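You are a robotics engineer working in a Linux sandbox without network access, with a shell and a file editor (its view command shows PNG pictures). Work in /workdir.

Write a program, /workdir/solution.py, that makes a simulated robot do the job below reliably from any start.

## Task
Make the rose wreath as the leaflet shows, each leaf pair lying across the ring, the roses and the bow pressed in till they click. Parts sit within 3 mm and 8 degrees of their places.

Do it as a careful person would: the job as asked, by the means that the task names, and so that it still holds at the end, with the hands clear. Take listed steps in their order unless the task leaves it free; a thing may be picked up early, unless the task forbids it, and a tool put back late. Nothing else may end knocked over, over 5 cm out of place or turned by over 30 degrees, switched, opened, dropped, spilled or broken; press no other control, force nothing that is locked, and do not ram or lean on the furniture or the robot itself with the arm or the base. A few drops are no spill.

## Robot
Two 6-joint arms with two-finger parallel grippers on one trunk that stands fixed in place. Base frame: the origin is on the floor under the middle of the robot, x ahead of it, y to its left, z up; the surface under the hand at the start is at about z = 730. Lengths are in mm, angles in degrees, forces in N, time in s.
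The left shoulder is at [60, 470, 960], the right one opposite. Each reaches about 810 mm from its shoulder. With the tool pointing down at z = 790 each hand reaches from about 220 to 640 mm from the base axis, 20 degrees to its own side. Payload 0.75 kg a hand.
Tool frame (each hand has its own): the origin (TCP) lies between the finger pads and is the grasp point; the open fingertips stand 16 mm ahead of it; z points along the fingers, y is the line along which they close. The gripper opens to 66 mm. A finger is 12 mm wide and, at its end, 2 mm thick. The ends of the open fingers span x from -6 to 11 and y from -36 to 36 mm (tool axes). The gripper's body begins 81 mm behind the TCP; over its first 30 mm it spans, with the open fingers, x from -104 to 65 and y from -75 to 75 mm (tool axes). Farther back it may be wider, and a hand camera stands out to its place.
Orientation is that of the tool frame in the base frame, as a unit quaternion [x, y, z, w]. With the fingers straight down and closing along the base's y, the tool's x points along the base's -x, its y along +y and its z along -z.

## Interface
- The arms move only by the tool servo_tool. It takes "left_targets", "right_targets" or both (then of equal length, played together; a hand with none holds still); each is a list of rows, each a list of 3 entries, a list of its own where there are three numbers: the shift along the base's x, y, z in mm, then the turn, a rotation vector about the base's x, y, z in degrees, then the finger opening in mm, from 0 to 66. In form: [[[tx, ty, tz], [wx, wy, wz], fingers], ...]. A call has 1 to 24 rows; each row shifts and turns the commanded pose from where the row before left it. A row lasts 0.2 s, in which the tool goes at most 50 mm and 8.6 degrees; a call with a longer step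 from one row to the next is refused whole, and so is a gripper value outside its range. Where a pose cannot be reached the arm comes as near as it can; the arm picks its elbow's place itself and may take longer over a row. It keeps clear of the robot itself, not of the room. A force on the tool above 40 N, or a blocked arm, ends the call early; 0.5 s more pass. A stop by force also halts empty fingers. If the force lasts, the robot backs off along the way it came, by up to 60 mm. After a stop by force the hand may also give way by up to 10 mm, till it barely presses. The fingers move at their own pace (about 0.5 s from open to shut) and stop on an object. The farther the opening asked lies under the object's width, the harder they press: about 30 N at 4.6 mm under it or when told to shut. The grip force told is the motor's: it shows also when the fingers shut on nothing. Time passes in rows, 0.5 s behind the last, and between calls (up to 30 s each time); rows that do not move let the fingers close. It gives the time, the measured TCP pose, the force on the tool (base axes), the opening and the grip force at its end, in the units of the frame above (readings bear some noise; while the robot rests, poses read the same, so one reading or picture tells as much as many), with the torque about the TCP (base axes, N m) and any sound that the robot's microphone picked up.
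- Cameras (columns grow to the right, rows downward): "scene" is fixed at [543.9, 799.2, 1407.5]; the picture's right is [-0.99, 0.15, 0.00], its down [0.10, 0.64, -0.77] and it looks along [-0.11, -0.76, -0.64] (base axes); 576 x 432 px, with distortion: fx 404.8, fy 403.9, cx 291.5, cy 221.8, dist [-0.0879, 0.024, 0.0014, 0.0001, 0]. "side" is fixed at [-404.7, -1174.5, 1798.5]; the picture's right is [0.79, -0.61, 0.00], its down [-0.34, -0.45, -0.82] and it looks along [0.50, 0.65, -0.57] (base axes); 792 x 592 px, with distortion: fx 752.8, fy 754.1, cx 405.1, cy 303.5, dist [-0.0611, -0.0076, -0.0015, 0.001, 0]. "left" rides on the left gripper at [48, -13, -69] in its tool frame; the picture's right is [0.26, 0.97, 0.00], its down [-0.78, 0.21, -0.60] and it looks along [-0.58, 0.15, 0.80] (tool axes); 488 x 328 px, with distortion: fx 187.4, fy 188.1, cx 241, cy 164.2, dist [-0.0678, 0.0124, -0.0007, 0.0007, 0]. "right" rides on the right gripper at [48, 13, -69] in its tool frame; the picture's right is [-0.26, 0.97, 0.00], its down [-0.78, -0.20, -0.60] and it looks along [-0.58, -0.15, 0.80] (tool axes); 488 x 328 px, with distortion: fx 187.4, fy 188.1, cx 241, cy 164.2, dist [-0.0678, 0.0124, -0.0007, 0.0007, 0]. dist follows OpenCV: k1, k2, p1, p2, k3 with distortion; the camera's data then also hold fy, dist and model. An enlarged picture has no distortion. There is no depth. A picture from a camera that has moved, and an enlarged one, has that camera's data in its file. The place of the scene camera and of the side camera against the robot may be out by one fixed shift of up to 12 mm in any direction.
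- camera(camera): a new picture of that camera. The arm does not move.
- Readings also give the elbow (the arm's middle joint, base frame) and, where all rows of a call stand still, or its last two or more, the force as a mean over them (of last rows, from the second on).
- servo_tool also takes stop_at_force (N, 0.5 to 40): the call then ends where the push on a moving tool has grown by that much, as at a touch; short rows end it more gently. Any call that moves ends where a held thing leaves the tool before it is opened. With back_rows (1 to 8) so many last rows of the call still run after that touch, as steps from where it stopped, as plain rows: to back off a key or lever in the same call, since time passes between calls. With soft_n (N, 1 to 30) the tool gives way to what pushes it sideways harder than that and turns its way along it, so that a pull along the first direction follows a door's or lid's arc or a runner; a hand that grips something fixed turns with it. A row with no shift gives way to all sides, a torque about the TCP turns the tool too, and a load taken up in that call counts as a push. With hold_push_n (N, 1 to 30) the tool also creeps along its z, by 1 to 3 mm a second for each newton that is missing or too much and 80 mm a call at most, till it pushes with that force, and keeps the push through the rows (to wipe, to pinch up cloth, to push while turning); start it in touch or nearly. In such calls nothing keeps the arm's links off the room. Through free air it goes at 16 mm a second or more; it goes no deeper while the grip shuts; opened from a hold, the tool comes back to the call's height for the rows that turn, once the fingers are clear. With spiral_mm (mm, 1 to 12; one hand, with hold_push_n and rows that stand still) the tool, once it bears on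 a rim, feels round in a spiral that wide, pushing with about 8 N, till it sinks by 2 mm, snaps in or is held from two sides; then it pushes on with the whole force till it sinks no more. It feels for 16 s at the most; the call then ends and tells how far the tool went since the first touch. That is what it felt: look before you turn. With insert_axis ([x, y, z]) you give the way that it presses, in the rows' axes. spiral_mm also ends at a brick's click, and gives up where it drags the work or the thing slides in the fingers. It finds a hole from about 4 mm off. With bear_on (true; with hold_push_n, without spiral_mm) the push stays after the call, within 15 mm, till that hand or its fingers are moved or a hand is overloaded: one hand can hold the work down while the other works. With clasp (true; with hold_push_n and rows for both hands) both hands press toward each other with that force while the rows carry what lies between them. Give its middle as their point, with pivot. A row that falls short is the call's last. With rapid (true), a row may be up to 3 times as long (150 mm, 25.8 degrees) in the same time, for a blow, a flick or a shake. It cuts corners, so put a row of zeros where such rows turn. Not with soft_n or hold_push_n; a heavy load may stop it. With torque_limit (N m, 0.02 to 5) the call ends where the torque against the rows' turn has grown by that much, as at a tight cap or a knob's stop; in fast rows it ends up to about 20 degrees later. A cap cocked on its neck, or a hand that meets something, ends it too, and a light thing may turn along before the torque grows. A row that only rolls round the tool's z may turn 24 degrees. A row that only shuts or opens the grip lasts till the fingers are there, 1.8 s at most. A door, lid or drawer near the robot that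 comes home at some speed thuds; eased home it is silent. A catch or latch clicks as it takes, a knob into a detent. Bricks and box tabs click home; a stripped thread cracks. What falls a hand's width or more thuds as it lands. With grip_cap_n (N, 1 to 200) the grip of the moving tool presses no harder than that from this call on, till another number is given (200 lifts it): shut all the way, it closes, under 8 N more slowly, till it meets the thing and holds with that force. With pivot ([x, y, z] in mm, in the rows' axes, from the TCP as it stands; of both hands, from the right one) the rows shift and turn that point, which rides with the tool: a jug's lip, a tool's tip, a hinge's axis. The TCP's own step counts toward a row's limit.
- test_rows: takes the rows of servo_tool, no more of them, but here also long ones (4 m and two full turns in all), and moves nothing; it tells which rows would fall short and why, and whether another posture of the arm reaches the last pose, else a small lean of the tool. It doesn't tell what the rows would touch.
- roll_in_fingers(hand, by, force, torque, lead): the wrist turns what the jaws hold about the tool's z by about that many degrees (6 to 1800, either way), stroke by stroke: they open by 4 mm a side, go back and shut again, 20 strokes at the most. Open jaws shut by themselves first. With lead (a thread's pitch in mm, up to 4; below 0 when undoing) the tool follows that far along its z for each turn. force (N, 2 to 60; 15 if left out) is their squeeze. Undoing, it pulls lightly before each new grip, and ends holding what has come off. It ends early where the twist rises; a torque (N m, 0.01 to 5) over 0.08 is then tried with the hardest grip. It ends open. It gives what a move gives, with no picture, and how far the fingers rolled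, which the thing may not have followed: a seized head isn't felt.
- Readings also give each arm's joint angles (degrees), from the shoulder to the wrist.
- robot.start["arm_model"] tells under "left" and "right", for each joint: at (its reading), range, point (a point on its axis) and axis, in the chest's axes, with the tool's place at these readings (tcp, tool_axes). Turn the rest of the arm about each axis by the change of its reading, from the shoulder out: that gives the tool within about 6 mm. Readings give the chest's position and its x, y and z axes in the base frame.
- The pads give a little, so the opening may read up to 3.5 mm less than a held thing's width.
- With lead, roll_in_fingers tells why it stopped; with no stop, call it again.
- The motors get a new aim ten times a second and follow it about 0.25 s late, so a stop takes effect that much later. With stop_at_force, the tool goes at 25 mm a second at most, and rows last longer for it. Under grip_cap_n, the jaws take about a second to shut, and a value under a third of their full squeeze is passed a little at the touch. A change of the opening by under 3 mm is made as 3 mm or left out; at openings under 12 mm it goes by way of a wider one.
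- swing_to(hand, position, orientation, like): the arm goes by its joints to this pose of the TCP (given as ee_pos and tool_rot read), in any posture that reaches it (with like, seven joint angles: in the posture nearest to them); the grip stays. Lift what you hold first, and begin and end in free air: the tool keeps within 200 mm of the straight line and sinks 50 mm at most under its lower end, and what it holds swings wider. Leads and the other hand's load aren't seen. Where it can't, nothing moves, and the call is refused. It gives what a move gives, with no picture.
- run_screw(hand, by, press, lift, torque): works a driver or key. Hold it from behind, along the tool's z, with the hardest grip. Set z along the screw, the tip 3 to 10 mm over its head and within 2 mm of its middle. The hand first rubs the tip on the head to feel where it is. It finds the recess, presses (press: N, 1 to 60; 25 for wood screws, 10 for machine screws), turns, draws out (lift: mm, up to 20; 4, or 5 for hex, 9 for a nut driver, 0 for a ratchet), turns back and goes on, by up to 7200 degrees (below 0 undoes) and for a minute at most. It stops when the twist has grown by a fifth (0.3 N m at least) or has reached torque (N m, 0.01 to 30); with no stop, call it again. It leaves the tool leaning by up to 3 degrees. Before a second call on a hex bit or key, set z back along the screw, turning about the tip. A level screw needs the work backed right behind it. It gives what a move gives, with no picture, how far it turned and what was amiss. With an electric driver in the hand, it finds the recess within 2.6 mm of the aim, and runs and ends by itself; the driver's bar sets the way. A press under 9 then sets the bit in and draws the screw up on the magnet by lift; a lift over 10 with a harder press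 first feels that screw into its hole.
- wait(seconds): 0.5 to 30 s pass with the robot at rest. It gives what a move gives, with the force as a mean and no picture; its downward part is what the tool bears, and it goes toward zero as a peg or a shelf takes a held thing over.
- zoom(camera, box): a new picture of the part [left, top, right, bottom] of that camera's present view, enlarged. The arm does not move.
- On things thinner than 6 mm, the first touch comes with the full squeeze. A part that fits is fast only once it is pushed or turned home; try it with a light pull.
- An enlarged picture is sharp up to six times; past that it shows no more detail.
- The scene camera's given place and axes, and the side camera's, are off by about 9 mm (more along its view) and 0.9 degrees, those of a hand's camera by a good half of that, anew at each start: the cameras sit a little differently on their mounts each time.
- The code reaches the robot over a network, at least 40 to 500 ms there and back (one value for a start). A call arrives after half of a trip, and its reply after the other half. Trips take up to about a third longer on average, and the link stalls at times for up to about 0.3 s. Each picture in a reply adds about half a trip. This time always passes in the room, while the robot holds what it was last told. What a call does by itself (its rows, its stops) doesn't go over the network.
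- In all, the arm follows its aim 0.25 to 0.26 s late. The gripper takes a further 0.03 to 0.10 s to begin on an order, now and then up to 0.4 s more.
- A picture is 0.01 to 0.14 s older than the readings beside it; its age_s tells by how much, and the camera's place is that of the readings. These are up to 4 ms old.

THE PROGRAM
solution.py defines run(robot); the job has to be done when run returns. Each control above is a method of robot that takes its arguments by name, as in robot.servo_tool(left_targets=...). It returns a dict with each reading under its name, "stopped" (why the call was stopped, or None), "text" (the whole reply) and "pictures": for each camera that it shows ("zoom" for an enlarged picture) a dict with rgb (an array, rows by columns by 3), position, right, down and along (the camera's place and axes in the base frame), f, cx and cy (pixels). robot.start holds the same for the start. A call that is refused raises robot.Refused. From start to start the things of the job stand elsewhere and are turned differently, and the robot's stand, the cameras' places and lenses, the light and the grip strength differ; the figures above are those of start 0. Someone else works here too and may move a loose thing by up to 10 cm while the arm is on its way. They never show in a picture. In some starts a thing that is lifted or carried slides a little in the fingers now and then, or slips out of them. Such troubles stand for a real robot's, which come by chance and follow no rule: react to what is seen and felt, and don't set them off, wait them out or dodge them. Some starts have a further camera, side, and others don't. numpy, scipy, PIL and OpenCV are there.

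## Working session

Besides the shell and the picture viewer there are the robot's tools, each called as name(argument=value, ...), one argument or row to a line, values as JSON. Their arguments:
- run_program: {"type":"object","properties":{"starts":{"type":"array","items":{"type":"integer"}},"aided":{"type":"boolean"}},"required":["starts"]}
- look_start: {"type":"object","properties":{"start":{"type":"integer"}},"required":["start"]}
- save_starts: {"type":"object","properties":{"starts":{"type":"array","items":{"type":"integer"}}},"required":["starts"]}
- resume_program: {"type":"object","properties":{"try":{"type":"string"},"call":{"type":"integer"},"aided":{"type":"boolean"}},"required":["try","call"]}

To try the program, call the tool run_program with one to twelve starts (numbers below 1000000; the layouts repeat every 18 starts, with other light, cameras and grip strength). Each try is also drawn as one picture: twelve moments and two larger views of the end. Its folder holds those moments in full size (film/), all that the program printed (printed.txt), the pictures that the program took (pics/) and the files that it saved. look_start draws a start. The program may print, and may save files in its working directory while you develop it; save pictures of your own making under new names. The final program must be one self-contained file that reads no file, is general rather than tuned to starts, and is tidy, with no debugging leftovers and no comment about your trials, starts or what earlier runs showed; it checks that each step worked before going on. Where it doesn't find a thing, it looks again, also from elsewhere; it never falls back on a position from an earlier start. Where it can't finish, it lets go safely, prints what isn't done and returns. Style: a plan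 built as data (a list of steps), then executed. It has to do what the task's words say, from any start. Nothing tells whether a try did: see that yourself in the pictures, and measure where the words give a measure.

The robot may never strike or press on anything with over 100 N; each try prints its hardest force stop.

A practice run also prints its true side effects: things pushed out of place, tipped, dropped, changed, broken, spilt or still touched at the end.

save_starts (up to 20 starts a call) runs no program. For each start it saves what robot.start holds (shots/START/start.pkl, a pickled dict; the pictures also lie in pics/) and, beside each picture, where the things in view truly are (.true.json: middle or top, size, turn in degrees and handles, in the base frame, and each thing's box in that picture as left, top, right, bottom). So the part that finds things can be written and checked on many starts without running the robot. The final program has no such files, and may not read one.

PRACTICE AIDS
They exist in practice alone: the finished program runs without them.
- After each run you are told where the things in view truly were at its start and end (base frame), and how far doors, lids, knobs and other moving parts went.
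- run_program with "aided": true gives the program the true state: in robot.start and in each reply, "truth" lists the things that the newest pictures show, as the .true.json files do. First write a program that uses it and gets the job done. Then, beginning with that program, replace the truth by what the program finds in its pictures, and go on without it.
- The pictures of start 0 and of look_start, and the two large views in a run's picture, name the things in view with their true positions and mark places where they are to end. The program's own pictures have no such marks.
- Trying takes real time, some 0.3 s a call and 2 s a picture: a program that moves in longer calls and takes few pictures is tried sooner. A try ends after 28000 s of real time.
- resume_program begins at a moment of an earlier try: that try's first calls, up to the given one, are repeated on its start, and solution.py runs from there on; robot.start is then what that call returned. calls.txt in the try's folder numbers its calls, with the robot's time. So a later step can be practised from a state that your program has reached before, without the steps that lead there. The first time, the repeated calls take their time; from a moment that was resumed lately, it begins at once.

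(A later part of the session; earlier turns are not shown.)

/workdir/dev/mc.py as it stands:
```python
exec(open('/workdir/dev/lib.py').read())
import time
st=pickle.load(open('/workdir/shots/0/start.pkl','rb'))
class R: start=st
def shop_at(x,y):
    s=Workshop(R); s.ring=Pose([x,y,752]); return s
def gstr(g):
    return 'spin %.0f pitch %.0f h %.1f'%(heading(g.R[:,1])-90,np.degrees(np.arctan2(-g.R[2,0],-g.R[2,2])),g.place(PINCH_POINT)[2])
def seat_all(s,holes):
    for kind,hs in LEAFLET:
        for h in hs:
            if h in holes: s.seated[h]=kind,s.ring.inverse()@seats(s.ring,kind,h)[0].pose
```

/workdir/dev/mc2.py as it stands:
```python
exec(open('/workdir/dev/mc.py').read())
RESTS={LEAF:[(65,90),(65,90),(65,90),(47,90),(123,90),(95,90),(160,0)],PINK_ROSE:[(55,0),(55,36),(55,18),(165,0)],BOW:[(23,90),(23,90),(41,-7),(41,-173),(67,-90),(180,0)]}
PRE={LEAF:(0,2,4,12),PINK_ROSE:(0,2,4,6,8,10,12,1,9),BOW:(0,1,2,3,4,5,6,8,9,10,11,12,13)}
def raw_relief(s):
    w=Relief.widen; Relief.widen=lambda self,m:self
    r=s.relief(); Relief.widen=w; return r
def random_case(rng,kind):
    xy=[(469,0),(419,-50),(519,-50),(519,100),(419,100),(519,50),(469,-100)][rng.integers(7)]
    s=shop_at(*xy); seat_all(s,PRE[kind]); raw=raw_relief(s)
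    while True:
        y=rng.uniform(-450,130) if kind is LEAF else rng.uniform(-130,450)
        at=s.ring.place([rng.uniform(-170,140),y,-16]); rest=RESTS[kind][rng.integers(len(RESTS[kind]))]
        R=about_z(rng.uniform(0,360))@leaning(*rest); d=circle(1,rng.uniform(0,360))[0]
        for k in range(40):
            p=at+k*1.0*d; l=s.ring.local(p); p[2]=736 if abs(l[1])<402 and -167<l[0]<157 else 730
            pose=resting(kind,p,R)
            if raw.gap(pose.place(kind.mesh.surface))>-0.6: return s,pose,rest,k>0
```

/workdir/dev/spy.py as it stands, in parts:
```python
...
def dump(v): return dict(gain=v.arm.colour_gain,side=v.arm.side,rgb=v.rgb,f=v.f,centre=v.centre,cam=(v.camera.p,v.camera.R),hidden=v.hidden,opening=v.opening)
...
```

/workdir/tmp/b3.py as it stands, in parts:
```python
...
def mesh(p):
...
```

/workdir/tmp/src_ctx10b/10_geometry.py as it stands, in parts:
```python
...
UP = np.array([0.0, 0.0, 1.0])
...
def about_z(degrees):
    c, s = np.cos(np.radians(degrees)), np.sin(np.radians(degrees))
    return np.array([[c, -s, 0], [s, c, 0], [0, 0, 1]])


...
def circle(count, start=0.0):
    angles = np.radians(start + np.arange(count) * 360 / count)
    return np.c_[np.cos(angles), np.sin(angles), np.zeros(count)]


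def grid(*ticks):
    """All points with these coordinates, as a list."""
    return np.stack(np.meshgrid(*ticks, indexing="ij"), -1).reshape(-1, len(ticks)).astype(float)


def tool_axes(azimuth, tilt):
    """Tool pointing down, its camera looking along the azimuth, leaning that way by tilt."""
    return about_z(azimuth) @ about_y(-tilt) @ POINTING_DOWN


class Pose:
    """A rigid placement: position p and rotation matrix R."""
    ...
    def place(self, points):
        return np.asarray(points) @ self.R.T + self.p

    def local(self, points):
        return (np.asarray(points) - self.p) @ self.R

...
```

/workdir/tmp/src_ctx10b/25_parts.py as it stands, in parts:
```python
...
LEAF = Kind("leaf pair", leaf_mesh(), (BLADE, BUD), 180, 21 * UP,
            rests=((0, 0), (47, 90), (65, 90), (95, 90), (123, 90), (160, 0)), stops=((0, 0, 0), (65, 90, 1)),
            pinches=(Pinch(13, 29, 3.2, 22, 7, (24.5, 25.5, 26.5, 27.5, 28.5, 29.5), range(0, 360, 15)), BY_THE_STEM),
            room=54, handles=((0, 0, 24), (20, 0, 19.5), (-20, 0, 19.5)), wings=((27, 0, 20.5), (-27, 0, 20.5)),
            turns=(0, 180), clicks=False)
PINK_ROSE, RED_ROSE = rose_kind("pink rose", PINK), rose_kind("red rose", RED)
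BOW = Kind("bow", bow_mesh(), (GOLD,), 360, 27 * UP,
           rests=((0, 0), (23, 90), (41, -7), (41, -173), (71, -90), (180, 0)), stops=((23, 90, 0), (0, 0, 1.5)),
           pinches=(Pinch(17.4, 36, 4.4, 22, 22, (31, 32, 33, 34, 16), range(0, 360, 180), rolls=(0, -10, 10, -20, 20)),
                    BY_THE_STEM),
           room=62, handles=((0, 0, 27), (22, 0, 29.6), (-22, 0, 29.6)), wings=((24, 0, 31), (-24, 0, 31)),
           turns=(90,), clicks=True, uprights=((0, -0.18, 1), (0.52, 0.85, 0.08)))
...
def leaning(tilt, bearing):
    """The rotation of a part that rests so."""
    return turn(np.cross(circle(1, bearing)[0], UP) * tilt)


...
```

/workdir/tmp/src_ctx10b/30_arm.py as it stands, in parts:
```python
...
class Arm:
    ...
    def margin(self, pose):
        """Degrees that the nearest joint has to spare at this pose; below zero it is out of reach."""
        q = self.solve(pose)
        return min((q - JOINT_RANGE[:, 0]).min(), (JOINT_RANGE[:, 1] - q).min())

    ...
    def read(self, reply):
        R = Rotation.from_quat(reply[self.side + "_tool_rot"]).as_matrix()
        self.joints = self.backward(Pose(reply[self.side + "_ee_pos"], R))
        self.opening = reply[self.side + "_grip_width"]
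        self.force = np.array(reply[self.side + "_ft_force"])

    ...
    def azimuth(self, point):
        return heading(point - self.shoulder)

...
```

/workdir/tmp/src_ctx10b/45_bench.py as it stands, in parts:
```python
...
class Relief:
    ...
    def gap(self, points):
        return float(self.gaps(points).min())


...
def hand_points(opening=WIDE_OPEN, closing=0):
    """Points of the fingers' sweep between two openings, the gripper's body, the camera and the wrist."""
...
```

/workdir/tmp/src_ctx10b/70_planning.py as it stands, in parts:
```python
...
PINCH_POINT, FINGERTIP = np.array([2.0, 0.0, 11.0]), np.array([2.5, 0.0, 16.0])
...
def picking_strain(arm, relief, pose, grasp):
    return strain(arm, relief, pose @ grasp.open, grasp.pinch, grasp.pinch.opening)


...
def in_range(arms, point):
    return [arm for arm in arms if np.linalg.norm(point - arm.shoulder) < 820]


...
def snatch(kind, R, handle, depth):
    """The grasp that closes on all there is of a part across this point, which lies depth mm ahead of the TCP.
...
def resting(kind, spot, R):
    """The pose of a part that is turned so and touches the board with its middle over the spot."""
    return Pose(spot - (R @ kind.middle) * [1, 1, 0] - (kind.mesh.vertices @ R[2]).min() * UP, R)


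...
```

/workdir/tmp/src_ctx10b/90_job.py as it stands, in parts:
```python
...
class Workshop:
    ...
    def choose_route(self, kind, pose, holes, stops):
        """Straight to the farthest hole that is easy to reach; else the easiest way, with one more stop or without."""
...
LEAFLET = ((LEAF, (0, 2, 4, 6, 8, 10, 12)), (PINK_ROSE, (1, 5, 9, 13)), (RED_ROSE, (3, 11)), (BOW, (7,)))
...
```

View /workdir/runs/041_start1014/film.png

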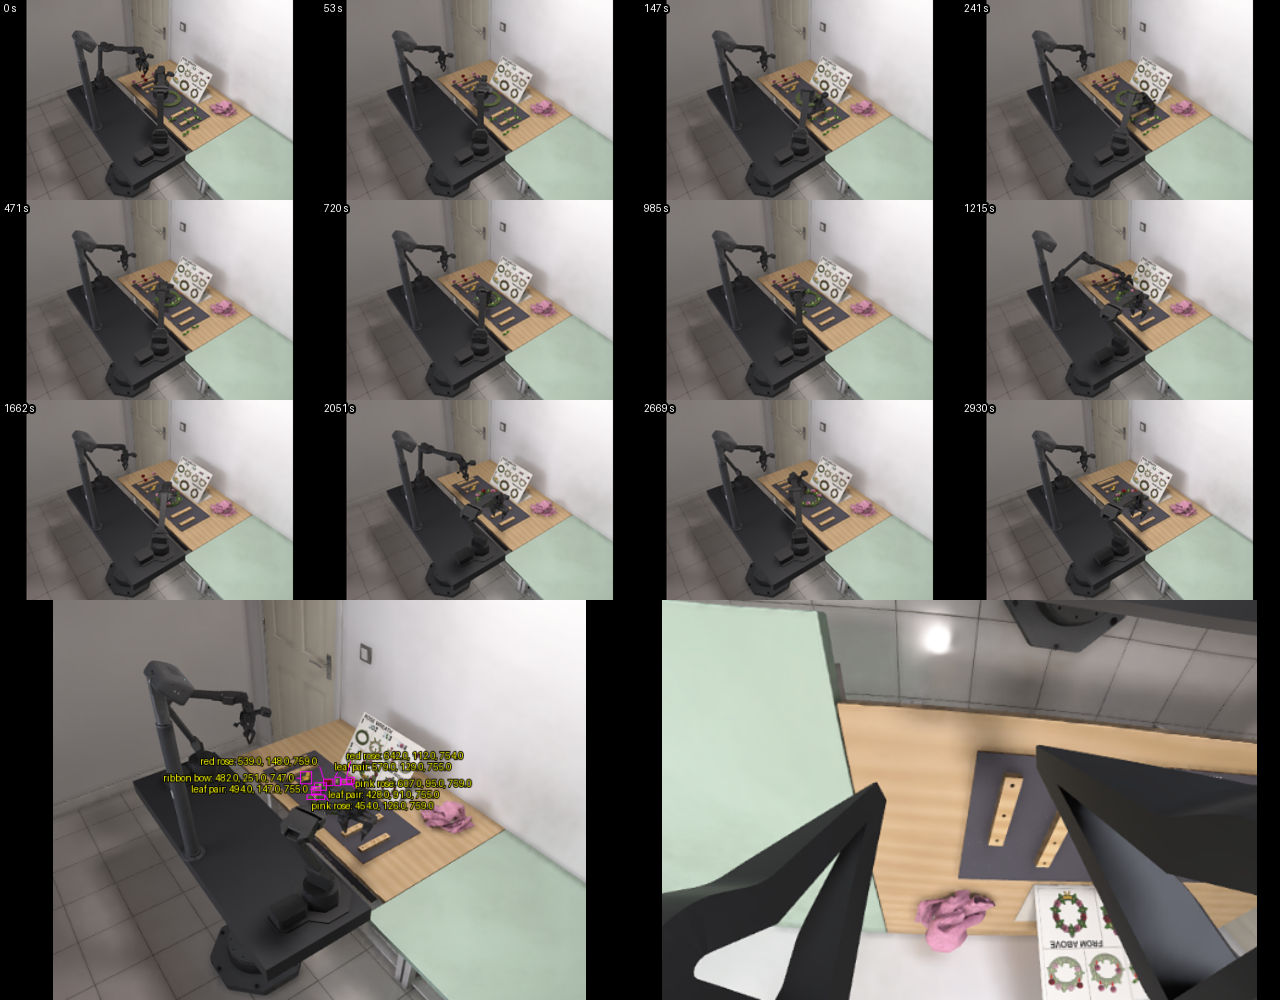

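```bash
cd /workdir; cat dev/trace.py; cat src/50_setup.py; grep -h -i "left the tool\|is not in the fingers\|slid in" runs/03[6-9]*/log.txt runs/04*/printed.txt 2>/dev/null | cut -c1-150 | sort | uniq -c | sort -rn | head -40
```

```text
def wrapf(owner,name,after=None,before=None):
    f=getattr(owner,name) if not isinstance(owner,dict) else owner[name]
    def g(*a,**k):
        if before: before(*a,**k)
        r=f(*a,**k)
        if after: after(r,*a,**k)
        return r
    if isinstance(owner,dict): owner[name]=g
    else: setattr(owner,name,g)
GL=globals(); PICS=True
def P(*a): print('  #%d'%G.robot.n,*a)
def save(tag,ims):
    if PICS: cv2.imwrite('o%03d_%s.jpg'%(G.robot.n,tag),np.hstack(ims),[cv2.IMWRITE_JPEG_QUALITY,90])
wrapf(Workshop,'find_ring',lambda r,s:(set_off(s.ring),P('ring',s.ring.p,'off',G.off)))
wrapf(Workshop,'survey',lambda r,s:P('survey',[(t.kind.name[:4],t.point[:2].round().tolist(),round(t.share,2)) for t in s.sightings]))
def _rec(r,kind,point,views,ring,seated):
    G.recs.append(dict(n=G.robot.n,kind=kind.name,point=point,views=[dump(v) for v in views],ring=(ring.p,ring.R),seated=[(k.name,p.p,p.R) for k,p in seated],truth=G.robot.truth,off=G.off))
    P('recognise %.2f'%r[1],pstr(kind,r[0]) if r[0] else point)
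    if r[1]<0.7: save('rec',[overlay(v,v.camera.local(r[0].place(kind.mesh.vertices)),kind.mesh,kind.colours+(STEM,)) if r[0] else v.rgb[...,::-1] for v in views])
wrapf(GL,'recognise',_rec)
def gstr(g):
    return 'spin %.0f pitch %.0f h %.1f'%(heading(g.R[:,1])-90,np.degrees(np.arctan2(-g.R[2,0],-g.R[2,2])),g.place(PINCH_POINT)[2])
wrapf(Workshop,'choose_route',lambda r,s,kind,pose,holes,stops:P('route %.2f'%r.cost,r.arm.side,'hole',r.place.hole,gstr(r.grasp.closed),'roll %.0f'%np.linalg.norm(turn_of(r.grasp.open.R@r.grasp.closed.R.T)),'picklean %.0f'%(180-(pose@r.grasp.open).tilt),'margins %.0f %.0f'%(r.arm.margin(pose@r.grasp.open),r.arm.margin(r.place.pose@r.grasp.closed)),r.place.pose.p,'tilt %.0f w %.0f'%(r.place.pose.tilt,r.grasp.pinch.width),'TOPPLE'*r.place.topples,'SNATCH %.1f at %s cva %.0f'%(r.grasp.cost,r.grasp.open.place(PINCH_POINT),wrap(heading((pose@r.grasp.open).R[:,1])-heading(pose.axis),180)) if not r.grasp.pinch.heights else ''))
def _ref(r,kind,pose,views,*a,**k):
    if len(views)==1:
        P('refine %.2f d'%r[1],r[0].place(kind.middle)-pose.place(kind.middle),pstr(kind,r[0])); v=views[0]
        save('ref',[overlay(v,v.camera.local(r[0].place(kind.mesh.vertices)),kind.mesh,kind.colours+(STEM,))])
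wrapf(GL,'refine_pose',_ref)
def _fit(r,s,own,side,guess,slack): G.fits=getattr(G,'fits',[])+[r[0]]; G.views=(own,side)
wrapf(Hold,'fit',_fit)
_sight=Hold.sight
def sight(s,side=None,guesses=()):
    G.fits=[]; old=s.held
    try: _sight(s,side,guesses)
    finally:
        own,side=G.views; pts=s.shape(s.held,s.squash); L=s.kind.colours+(STEM,); goal=getattr(G,'goal',None)
        P('sight f',' '.join('%.2f'%f for f in G.fits),'g',s.arm.opening,'sq %.2f'%s.squash,'dheld',s.held.p-old.p,turn_of(s.held.R@old.R.T),'off',s.offset,*(['rel',s.pose.p-goal.p,'rot',turn_of(s.pose.R@goal.R.T),'F',s.arm.force,tstr(s.pose.p+16*UP)[10:]] if side is not None else [pstr(s.kind,s.pose)]))
        ims=[overlay(own,s.arm.mount.local(pts),s.kind.mesh,L)]
        if side is not None:
            im=overlay(side,side.camera.local(s.arm.pose().place(pts)+s.offset),s.kind.mesh,L)
            for q in side.project(goal.p+6.3*circle(16)): cv2.circle(im,tuple(np.round(q*16).astype(int)),12,(255,0,255),-1,cv2.LINE_AA,4)
            ims.append(im)
        save('sight',ims)
Hold.sight=sight
def _br(s,goal,height,**k):
    if height>6.5 or not hasattr(G,'goal') or np.linalg.norm(goal.p-G.goal.p)>5: G.goal=goal
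wrapf(Hold,'bring',lambda r,s,goal,height,**k:P('bring',height,'rel',s.pose.p-goal.p),_br)
def _eye(r,view,hole,search):
    if search in (5,12) and hasattr(G,'goal') and np.linalg.norm(hole-G.goal.p)<1e-6:
        if r is None: P('no eyelet'); save('noeye',[view.rgb[...,::-1]])
        else: G.goal=Pose(view.on_level(r,RING_TOP),G.goal.R); P('eyelet moved',G.goal.p-hole)
wrapf(GL,'find_eyelet',_eye)
def _s0(*a,**k): G.n0=G.robot.n
wrapf(GL,'settle',lambda r,arm,tool,tol,**k:P('settle',tol,'calls',G.robot.n-G.n0,arm.pose().place(FINGERTIP)-tool.place(FINGERTIP)),_s0)
wrapf(GL,'lookout',lambda r,ob,relief,tool,part,point,things:P('lookout',(r@ob.mount).p-point,'margin %.0f'%ob.margin(r)))
wrapf(GL,'press',lambda r,arm,relief,kind,pose,lead:P('PRESS',r,arm.side,'lean %.0f'%(180-arm.pose().tilt),tstr(pose.p+20*UP)))
def _mv(r,s,pose,pace=40,floor=None,touching=False):
    if r: P('move stopped',s.side,r[:100])
wrapf(Arm,'move',_mv)
wrapf(Hold,'twist',lambda r,s,d,sink=0:P('twist %.1f sink %.1f'%(d,sink),s.pose.p,'F',s.arm.force))
wrapf(Workshop,'put_down',lambda r,s,pose:P('PUTDOWN',pose.p,'tilt %.0f'%pose.tilt))
wrapf(Arm,'bear',lambda r,s,pose,pt,f:P('  bear %d'%-f[2],'at',s.pose().place(pt),'aim',pose.place(pt)[:2],'F',s.force,r or ''))
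wrapf(GL,'has_own_colour',lambda r,*a:r or P('WRONG COLOUR'))
wrapf(GL,'way_out',lambda r,*a:r.any() and P('WAYOUT',r))
wrapf(GL,'track_ring',lambda r,arm,ring:P('track',r.p-ring.p,'%.1f'%heading(r.R[:,0])))
def _sp(r,views,ring,seated): G.keep.append(dict(n=G.robot.n,views=[dump(v) for v in views],ring=(ring.p,ring.R),seated=[(k.name,p.p,p.R) for k,p in seated],truth=G.robot.truth,off=G.off))
wrapf(GL,'spot_parts',_sp)
wrapf(Workshop,'topple',lambda r,s,tool:P('TOPPLED g',G.g0),lambda s,tool:setattr(G,'g0',s.hold.arm.opening))
run=spied(run)
wrapf(GL,'push_round',lambda r,route,kind,pose,d:P('PUSHED %.1f'%d,route.arm.side,'cost %.1f lean %.0f wing %.0f spin %.0f open %d->%d used %.1f'%(route.cost,180-(pose@route.grasp.open).tilt,np.linalg.norm((pose@route.grasp.open).place(PINCH_POINT)[:2]-G.shop.ring.p[:2]),wrap(heading(route.grasp.closed.R[:,1])-90,180),route.grasp.pinch.opening,route.grasp.pinch.width,G.co),'goal %.1f'%(heading(pose.R[:,0])+d)))
wrapf(GL,'between_fingers',lambda r,*a:len(r) and setattr(G,'co',(r[:,1].min()+r[:,1].max())/2))
wrapf(Workshop,'__init__',lambda r,s,robot:setattr(G,'shop',s))
RING_AREA = np.array([470.0, 0.0, RING_TOP])
CALIBRATION_VIEWS = ((230, 0, 15), (210, -55, 25), (215, 60, 5), (200, 25, 42), (260, -25, -8), (190, 85, 28),
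                     (200, -85, 10), (300, 0, 35))
FINGER_BOX = (104, 30, 384, 218)


def park(arm):
    rest = Pose([260, 400 * arm.sign, 980], tool_axes(-20 * arm.sign, 0))
    if np.linalg.norm(arm.pose().p - rest.p) > 60:
        arm.travel(rest)


def glimpse_ring(arm, area):
    """A picture of the ring and its middle, or None."""
    for ahead, aside in ((0, 0), (70, 0), (-70, 0), (0, 110), (0, -110)):
        point = area + [ahead, aside, 0]
        poses = (arm.viewpoint(point, 380, 0.5 * arm.azimuth(point), tilt) for tilt in (15, 22, 30, 38))
        pose = next((pose for pose in poses if arm.margin(pose) > 4), None)
        if pose is None:
            continue
        arm.travel(pose)
        view = arm.look()
        centre, contrast = match_band(view, FOAM, area, RING_RADII, 14, 240, 4)
        if contrast > 0.4:
            balance_colours(view, centre)
            return arm.look_at(centre, 340), centre
    return None


def locate_ring(arms):
    """The ring's rough pose. A turn too small for the uncalibrated cameras to tell is left to the calibration."""
    glimpses = []
    for arm in arms:
        glimpses.append(glimpse_ring(arm, RING_AREA))
        park(arm)
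    if None in glimpses:
        raise Setback("the ring is not to be seen")
    yaw = loop_heading(glimpses)
    return Pose(np.mean([centre for _, centre in glimpses], axis=0), about_z(yaw if abs(yaw) > 10 else 0))


def calibrate(arm, ring, ring_doubt):
    """Fits the camera's mount to the fingers, and the arm's errors to the ring's eyelets seen from many sides.

    Gives the ring's pose, whose turn may have been out by ring_doubt degrees.
    """
    views, finger_views = [], []
    for distance, swing, tilt in CALIBRATION_VIEWS:
        for nearer in (0, 40, 80, 120):
            azimuth = arm.azimuth(ring.p)
            pose = arm.viewpoint(ring.p - nearer * circle(1, azimuth)[0], distance, azimuth + swing, tilt)
            pose = pose.shifted(max(865 - pose.p[2], 0) * UP)
            if arm.margin(pose) > 4 and ring.local(pose.p)[0] < 60:
                arm.move(pose, floor=880)
                finger_views.append(arm.look(FINGER_BOX))
                views.append(arm.look_at(ring.p, 250))
                break
    park(arm)
    finger_views.append(arm.look(FINGER_BOX))
    if calibrate_mount(arm, finger_views) < 0.3:
        raise Setback(f"the {arm.side} camera does not make out its fingers")
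    for search in (None, 5):
        sightings, miss = [], np.inf
        for view in views:
            view.camera, view.finger_mask = arm.pose(view.joints) @ arm.mount, None
            eyelets = register_ring(view, ring) if search is None else sight_eyelets(view, ring.place(HOLES), search)
            if len(eyelets) >= 3:
                sightings.append((view, eyelets))
        if len(sightings) >= 3:
            ring, miss = calibrate_joints(arm, ring, ring_doubt, sightings)
        if miss > 1.5:
            raise Setback(f"the {arm.side} camera does not make out the ring's eyelets")
    return ring


def fit_ring(ring, holes, seen):
    """The ring's pose in which these of its own points come to lie where they are seen, and the worst miss."""
    model, found = (np.array(points)[:, :2] @ [1, 1j] for points in (holes, seen))
    spin = np.exp(1j * np.angle(np.vdot(model - model.mean(), found - found.mean())))
    middle = found.mean() - spin * model.mean()
    return (Pose([middle.real, middle.imag, ring.p[2]], about_z(np.angle(spin, deg=True))),
            np.abs(middle + spin * model - found).max())


def track_ring(arm, ring):
    """The ring's pose by a fresh look at its free eyelets, in case it has been moved."""
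    glimpse = glimpse_ring(arm, ring.p)
    if glimpse is None:
        return ring
    view, rough = glimpse[0], Pose(glimpse[1], ring.R)
    eyelets = register_ring(view, rough)
    if len(eyelets) < 3:
        return ring
    holes, pixels = map(np.array, zip(*eyelets))
    holes, seen = rough.local(holes), view.on_level(pixels, RING_TOP)
    moved, miss = fit_ring(ring, holes, seen)
    return moved if miss < 3 and np.linalg.norm(ring.place(holes) - seen, axis=1).mean() > 4 else ring


     16   setback: the leaf pair is not in the fingers as it should be
      1   setback: the right arm did not get there: stopped in row 6 (right hand): the held thing left the tool; the commanded pose is now the measured one
      1   setback: the red rose could not be brought to its place: stopped in row 6 (left hand): the held thing left the tool; the commanded pose is now the m
      1   setback: the pink rose is not in the fingers as it should be
      1   setback: the pink rose could not be brought to its place: stopped in row 7 (left hand): the held thing left the tool; the commanded pose is now the 
      1   setback: the left arm did not get there: stopped in row 6 (left hand): the held thing left the tool; the commanded pose is now the measured one
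      1   setback: the left arm did not get there: stopped in row 4 (left hand): the held thing left the tool; the commanded pose is now the measured one
      1   setback: the left arm did not get there: stopped in row 21 (left hand): the held thing left the tool; the commanded pose is now the measured one
      1   setback: the left arm did not get there: stopped in row 16 (left hand): the held thing left the tool; the commanded pose is now the measured one
      1   setback: the leaf pair has slid in the fingers
      1   setback: the bow is not in the fingers as it should be
      1   #678 move stopped left stopped in row 6 (left hand): the held thing left the tool; the commanded pose is now the measured o
      1   #583 move stopped left stopped in row 4 (left hand): the held thing left the tool; the commanded pose is now the measured o
      1   #559 move stopped left stopped in row 16 (left hand): the held thing left the tool; the commanded pose is now the measured 
      1   #509 move stopped left stopped in row 15 (left hand): the held thing left the tool; the commanded pose is now the measured 
      1   #1818 move stopped left stopped in row 2 (left hand): the held thing left the tool; the commanded pose is now the measured o
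      1   #1526 move stopped right stopped in row 6 (right hand): the held thing left the tool; the commanded pose is now the measured 
      1   #1373 move stopped left stopped in row 4 (left hand): the held thing left the tool; the commanded pose is now the measured o
      1   #1042 move stopped left stopped in row 4 (left hand): the held thing left the tool; the commanded pose is now the measured o
      1    # 678 stopped: stopped in row 6 (left hand): the held thing left the tool; the commanded pose is now the measured one | 
      1    # 583 stopped: stopped in row 4 (left hand): the held thing left the tool; the commanded pose is now the measured one | 
      1    # 582 stopped: stopped in row 5 (left hand): the held thing left the tool; the commanded pose is now the measured one | 
      1    # 559 stopped: stopped in row 16 (left hand): the held thing left the tool; the commanded pose is now the measured one | 
      1    # 509 stopped: stopped in row 15 (left hand): the held thing left the tool; the commanded pose is now the measured one | 
      1    # 1818 stopped: stopped in row 2 (left hand): the held thing left the tool; the commanded pose is now the measured one | 
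      1    # 1526 stopped: stopped in row 6 (right hand): the held thing left the tool; the commanded pose is now the measured one | 
      1    # 1479 stopped: stopped in row 1 (right hand): the held thing left the tool; the commanded pose is now the measured one | 
      1    # 1373 stopped: stopped in row 4 (left hand): the held thing left the tool; the commanded pose is now the measured one | 
      1    # 1042 stopped: stopped in row 4 (left hand): the held thing left the tool; the commanded pose is now the measured one | 
```

```bash
cd /workdir; grep -n "left the tool" runs/041_start1014/calls.txt | cut -c1-300; sed -n 1,6p runs/041_start1014/calls.txt | cut -c1-250
cat > dev/mc3.py <<'E'
exec(open('/workdir/dev/mc2.py').read())
import sys, multiprocessing as mp
LAY=[(469,0)]*6+[(419,-50)]+[(519,-50)]*3+[(519,100),(419,100)]+[(519,50)]*4+[(419,50),(469,-100)]
def ring_case(seed,kind):
    rng=np.random.default_rng(seed)
    s=shop_at(*LAY[rng.integers(18)]); seat_all(s,PRE[kind]); raw=raw_relief(s)
    while True:
        at=s.ring.place(circle(1,rng.uniform(-80,80))[0]*rng.uniform(125,200)-16*UP); rest=RESTS[kind][rng.integers(len(RESTS[kind]))]
        R=about_z(rng.uniform(0,360))@leaning(*rest); d=circle(1,rng.uniform(0,360))[0]
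        for k in range(25):
            p=at+k*1.0*d; l=s.ring.local(p); p[2]=736 if abs(l[1])<402 and -167<l[0]<157 else 730
            pose=resting(kind,p,R)
            if l[0]<160 and np.hypot(*l[:2])>115 and raw.gap(pose.place(kind.mesh.surface))>-0.6: return s,pose,rest
def one(a):
    ki,seed=a; kind=(LEAF,PINK_ROSE,BOW)[ki]
    s,pose,rest=ring_case(seed,kind); free=[h for k,hs in LEAFLET if k is kind for h in hs if h not in s.seated]
    t=time.time(); m=pose.place(kind.middle)
    try: r=s.choose_route(kind,pose,free,0); c=r.cost
    except Setback: c=np.inf
    return ki,seed,s.ring.p[:2],s.ring.local(m)[:2],rest,min(np.linalg.norm((a.shoulder-m)[:2]) for a in s.arms),c,time.time()-t
if __name__=='__main__':
    with mp.Pool(2) as p: out=p.map(one,[(k,i) for k in range(3) for i in range(int(sys.argv[1]))],chunksize=2)
    pickle.dump(out,open('/workdir/tmp/mc3.pkl','wb'))
    for k in range(3):
        o=[r for r in out if r[0]==k]; bad=[r for r in o if r[6]==np.inf]
        print(k,len(bad),'of',len(o),'time %.1f'%np.mean([r[7] for r in o]))
        for r in sorted(bad,key=lambda r:r[5]): print('   ',r[1],r[2],r[3].round(),r[4],'%.0f'%r[5])
E
OMP_NUM_THREADS=1 OPENBLAS_NUM_THREADS=1 timeout 570 python3 dev/mc3.py 80
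```

```text
1 2.5 s servo_tool
2 5.3 s servo_tool
3 8.5 s servo_tool
4 8.8 s zoom
5 9.3 s zoom
6 12.8 s servo_tool
0 3 of 80 time 2.7
    32 [519.  50.] [148.  26.] (65, 90) 724
    8 [519.  50.] [138. -46.] (65, 90) 757
    33 [519.  50.] [156. -71.] (95, 90) 761
1 11 of 80 time 3.5
    52 [ 469. -100.] [142.  28.] (55, 18) 680
    77 [469.   0.] [137.  31.] (165, 0) 700
    23 [469.   0.] [142. -34.] (55, 0) 703
    49 [469.   0.] [148.  37.] (55, 36) 705
    48 [469.   0.] [151.  34.] (55, 36) 710
    0 [519.  50.] [108. -89.] (55, 18) 712
    32 [519.  50.] [147.  23.] (55, 0) 724
    73 [519.  50.] [124. -76.] (55, 36) 733
    2 [519.  50.] [ 152. -103.] (55, 36) 739
    59 [519.  50.] [127. -56.] (55, 0) 747
    33 [519.  50.] [147. -72.] (165, 0) 754
2 1 of 80 time 1.3
    77 [469.   0.] [142.  20.] (67, -90) 711
```

```bash
cd /workdir; cat > dev/mc4.py <<'E'
__name__='x'
exec(open('/workdir/dev/mc3.py').read())
out=pickle.load(open('/workdir/tmp/mc3.pkl','rb'))
def best_snatch(s,kind,pose,handles,leans,depths,step=15):
    relief=s.relief(); routes=[]
    for arm in in_range(s.arms,pose.p):
        for lean,roll,depth in grid(leans,range(0,360,step),depths):
            R=pose.R.T@tool_axes(arm.azimuth(pose.p),lean)@about_z(roll)
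            for h in handles:
                g=snatch(kind,R,np.array(h),depth)
                if g: routes.append((g.cost+picking_strain(arm,relief,pose,g),lean,roll,depth,h,g.pinch.width))
    routes.sort(key=lambda r:r[0]); return routes[0] if routes and routes[0][0]<np.inf else None
def touch(s,kind,pose):
    # how deep below the part's top can the closed fingertips get at its place
    relief=s.relief(); m=pose.place(kind.middle); top=pose.place(kind.mesh.vertices)[:,2].max(); best=None
    for arm in s.arms:
        for z in np.arange(742,800,2):
            for lean,roll in grid(range(0,60,2),range(0,360,15)):
                R=tool_axes(arm.azimuth(m),lean)@about_z(roll); t=Pose(np.r_[m[:2],z]-R@FINGERTIP,R)
                if arm.margin(t)>0 and relief.gap(t.place(hand_points(8.0)))>-2:
                    if best is None or top-z>best[0]: best=(round(top-z),lean,roll)
                    break
            else: continue
            break
    return best
for r in sorted([r for r in out if r[6]==np.inf],key=lambda r:(r[0],r[5])):
    kind=(LEAF,PINK_ROSE,BOW)[r[0]]; s,pose,rest=ring_case(r[1],kind)
    extra={PINK_ROSE:[(0,0,26),(0,0,5),(0,0,34)]+[tuple((12*c+28*UP).round()) for c in circle(5)],LEAF:list(LEAF.handles)+[(0,0,5),(30,0,20),(-30,0,20)],BOW:list(BOW.handles)+[(0,0,5)]}[kind]
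    print(kind.name,r[1],rest,'%.0f'%r[5],'| fine leans',best_snatch(s,kind,pose,kind.handles,(25,30,34,38,42,46),(11,14,17)),'| more handles',best_snatch(s,kind,pose,extra,(30,34,38,42,46),(11,14,17)),'| touch',touch(s,kind,pose),flush=True)
E
OMP_NUM_THREADS=1 timeout 570 python3 dev/mc4.py 2>&1 | sed 's/np.float64//g'
```

```text
leaf pair 32 (65, 90) 724 | fine leans ((8.325735066763977), (38.0), (45.0), (17.0), (20, 0, 19.5), 3) | more handles ((8.087412181911825), (38.0), (225.0), (14.0), (30, 0, 20), 4) | touch (15, (44.0), (75.0))
leaf pair 8 (65, 90) 757 | fine leans None | more handles None | touch (-25, (58.0), (0.0))
leaf pair 33 (95, 90) 761 | fine leans None | more handles None | touch (-33, (58.0), (75.0))
pink rose 52 (55, 18) 680 | fine leans None | more handles ((3.8772993310432486), (38.0), (15.0), (11.0), ((12.0), (0.0), (28.0)), 43) | touch (31, (26.0), (330.0))
pink rose 77 (165, 0) 700 | fine leans None | more handles ((6.873205455061047), (30.0), (150.0), (17.0), (0, 0, 5), 6) | touch (28, (34.0), (330.0))
pink rose 23 (55, 0) 703 | fine leans ((6.385213559497005), (38.0), (45.0), (17.0), (0, 0, 26), 44) | more handles ((4.338796779953897), (38.0), (45.0), (11.0), (0, 0, 34), 44) | touch (31, (34.0), (0.0))
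pink rose 49 (55, 36) 705 | fine leans ((5.4116393909523035), (38.0), (150.0), (14.0), (0, 0, 26), 34) | more handles ((4.004967491666889), (38.0), (150.0), (11.0), (0, 0, 34), 33) | touch (28, (36.0), (300.0))
pink rose 48 (55, 36) 710 | fine leans ((6.824269425996102), (38.0), (150.0), (17.0), (0, 0, 26), 36) | more handles ((4.810867371154235), (38.0), (150.0), (14.0), (0, 0, 34), 33) | touch (30, (36.0), (150.0))
pink rose 0 (55, 18) 712 | fine leans ((7.218039004614982), (42.0), (15.0), (17.0), (0, 0, 26), 44) | more handles ((4.80359573681239), (42.0), (30.0), (14.0), ((4.0), (-11.0), (28.0)), 44) | touch (25, (38.0), (15.0))
pink rose 32 (55, 0) 724 | fine leans None | more handles ((8.14989817130518), (42.0), (165.0), (14.0), ((12.0), (0.0), (28.0)), 29) | touch (19, (42.0), (0.0))
pink rose 73 (55, 36) 733 | fine leans None | more handles ((8.241837218028033), (46.0), (15.0), (14.0), (0, 0, 34), 41) | touch (26, (50.0), (15.0))
pink rose 2 (55, 36) 739 | fine leans None | more handles ((12.164597681720949), (46.0), (0.0), (17.0), ((-10.0), (7.0), (28.0)), 32) | touch (22, (54.0), (75.0))
pink rose 59 (55, 0) 747 | fine leans None | more handles None | touch (9, (56.0), (30.0))
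pink rose 33 (165, 0) 754 | fine leans None | more handles None | touch (2, (58.0), (90.0))
bow 77 (67, -90) 711 | fine leans None | more handles None | touch (35, (38.0), (0.0))
```

```bash
cd /workdir; grep -l "too far askew" runs/*/log.txt; for f in $(grep -l "too far askew" runs/03[5-9]*/log.txt); do echo == $f; grep -B9 -A14 "too far askew" $f | grep -v settle | cut -c1-260; done
```

```text
runs/032_start3/log.txt
runs/039_start43/log.txt
runs/039_start48/log.txt
== runs/039_start43/log.txt
  #843 refine 0.86 d [ 0.6 -0.1 -0.8] tip [533.1 -47.2 739.6] c [533.8 -47.1 759.1] yaw 13.5 tilt 0.4 TRUE red  [534.  -47.6 759. ] yaw -61.0 tilt 0
set bow 1 of 1
  #849 recognise 0.91 tip [583.3 213.4 737.2] c [595.2 228.5 748.2] yaw 142.1 tilt 21.9 TRUE ribb [596.  228.4 747. ] yaw 142.0 tilt 22
  #849 route 2.16 left hole 7 spin 0 pitch -6 h 32.0 roll 10 picklean 13 margins 7 11 [408.1  49.  739. ] tilt 0 w 17  
  #855 refine 0.93 d [-0.   0.1  0.1] tip [583.6 213.2 737.3] c [595.3 228.5 748.3] yaw 142.3 tilt 22.2 TRUE ribb [596.  228.4 747. ] yaw 142.0 tilt 22
  #867 sight f 0.88 0.87 g 17.9 sq -0.01 dheld [0.4 0.9 1.7] [-0.3 -0.   0.2] off [0. 0. 0.] tip [585.2 211.2 793.1] c [597.  226.5 804. ] yaw 142.1 tilt 22.5 TRUE ribb [597.  227.4 803. ] yaw 142.0 tilt 22
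  setback: the bow sits too far askew in the fingers
  #874 TOPPLED g 17.9
  #886 track [0. 0. 0.] -0.1
  #901 survey [('pink', [742.0, -330.0], 4.77), ('bow', [363.0, -67.0], 0.4)]
  #907 recognise 0.80 tip [362.4 -83.5 737.1] c [353.6 -67.9 750.2] yaw -109.6 tilt 42.1 TRUE ribb [353.  -68.6 750. ] yaw -110.0 tilt 42
  #907 route 1.85 right hole 7 spin -180 pitch 30 h 34.0 roll 0 picklean 12 margins 11 14 [408.1  49.  739. ] tilt 0 w 17  
  #911 refine 0.77 d [0.1 0.1 0.8] tip [362.5 -83.6 738.1] c [353.7 -67.9 751. ] yaw -109.9 tilt 42.6 TRUE ribb [353.  -68.6 750. ] yaw -110.0 tilt 42
  #919 sight f 0.74 0.74 g 17.1 sq -0.03 dheld [-0.1 -0.5  1.4] [ 1.4 -0.8  0. ] off [0. 0. 0.] tip [362.2 -83.9 790.1] c [353.1 -68.1 802.8] yaw -111.2 tilt 42.1 TRUE ribb [352.  -68.6 803. ] yaw -110.0 tilt 42
  #922 sight f 0.84 g 17.1 sq -0.06 dheld [-0.8 -0.6  1.7] [ 0.5 -0.6 -0. ] off [0. 0. 0.] tip [408.3  52.8 789.9] c [394.4  52.5 807.3] yaw -90.0 tilt 1.0 TRUE ribb [393.   50.4 808. ] yaw -89.0 tilt 1
  #922 lookout [-82.8 291.8 134.2] margin 28
  #924 bring 11 rel [-0.2 -0.8  9. ]
  #925 eyelet moved [ 1.5 -2.2  0. ]
== runs/039_start48/log.txt
  #361 refine 0.93 d [-0.4 -0.3  0.3] tip [411.4 -91.6 739.2] c [411.4 -91.6 755.7] yaw 28.7 tilt 0.2 TRUE leaf [411.8 -91.5 755. ] yaw -151.0 tilt 0
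set leaf pair 7 of 7
  #368 recognise 0.92 tip [ 484.3 -489.6  730. ] c [ 484.4 -489.7  746.5] yaw 169.9 tilt 0.3 TRUE leaf [ 485.8 -488.5  746. ] yaw 170.0 tilt 0
  #368 route 5.71 right hole 2 spin -195 pitch 44 h 24.5 roll 0 picklean 44 margins 7 3 [563.1  30.6 739. ] tilt 0 w 13  
  #373 refine 0.84 d [ 0.5  0.8 -0.4] tip [ 484.9 -488.9  729.7] c [ 484.9 -488.9  746.2] yaw 169.9 tilt 0.1 TRUE leaf [ 485.8 -488.5  746. ] yaw 170.0 tilt 0
  #383 sight f 0.78 0.77 g 6.7 sq 0.02 dheld [-1.6  0.4  2.6] [  2.3 -14.    2.1] off [0. 0. 0.] tip [ 488.  -489.3  788.2] c [ 484.4 -487.4  804.2] yaw 167.0 tilt 14.2 TRUE leaf [ 483.8 -485.5  805. ] yaw 168.0 tilt 13
  setback: the leaf pair sits too far askew in the fingers
  #391 TOPPLED g 6.7
  #396 track [0. 0. 0.] 0.0
  #411 survey [('leaf', [329.0, 81.0], 0.22), ('pink', [398.0, 311.0], 1.12), ('pink', [399.0, 229.0], 0.97), ('pink', [448.0, 401.0], 0.94), ('pink', [610.0, 238.0], 1.2), ('pink', [737.0, -427.0], 4.27), ('red ', [486.0, 227.0], 0.95), ('red ', [485.0, 310.0
  #416 recognise 0.81 tip [346.4  84.  739. ] c [333.5  74.7 743.4] yaw -51.5 tilt 74.5 TRUE leaf [332.8  75.5 743. ] yaw 128.0 tilt 74
  #416 route 9.83 left hole None spin 90 pitch -70 h 29.5 roll 0 picklean 10 margins 29 21 [359.2  54.6 737.9] tilt 65 w 13  
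  #420 refine 0.82 d [-0.7  0.6 -1. ] tip [345.7  84.5 738. ] c [332.8  75.3 742.4] yaw -51.6 tilt 74.5 TRUE leaf [332.8  75.5 743. ] yaw 128.0 tilt 74
  #430 sight f  g 6.2 sq 0.00 dheld [0. 0. 0.] [0. 0. 0.] off [0. 0. 0.] tip [345.3  84.  797.3] c [332.4  74.7 801.7] yaw -51.5 tilt 74.5 TRUE leaf [332.8  74.5 801. ] yaw 128.0 tilt 74
  #435 sight f  g 6.2 sq 0.00 dheld [0. 0. 0.] [0. 0. 0.] off [0. 0. 0.] tip [358.5  56.3 790. ] c [363.7  70.3 796.9] yaw 159.6 tilt 65.1 TRUE leaf [363.8  71.5 796. ] yaw -21.0 tilt 64
  #436 bring 8 rel [-1.1 -0.2  7.1]
  #437 bring -1.5 rel [ 0.  -0.3 -0.8]
  #440 PUTDOWN [359.2  54.6 737.9] tilt 65
```

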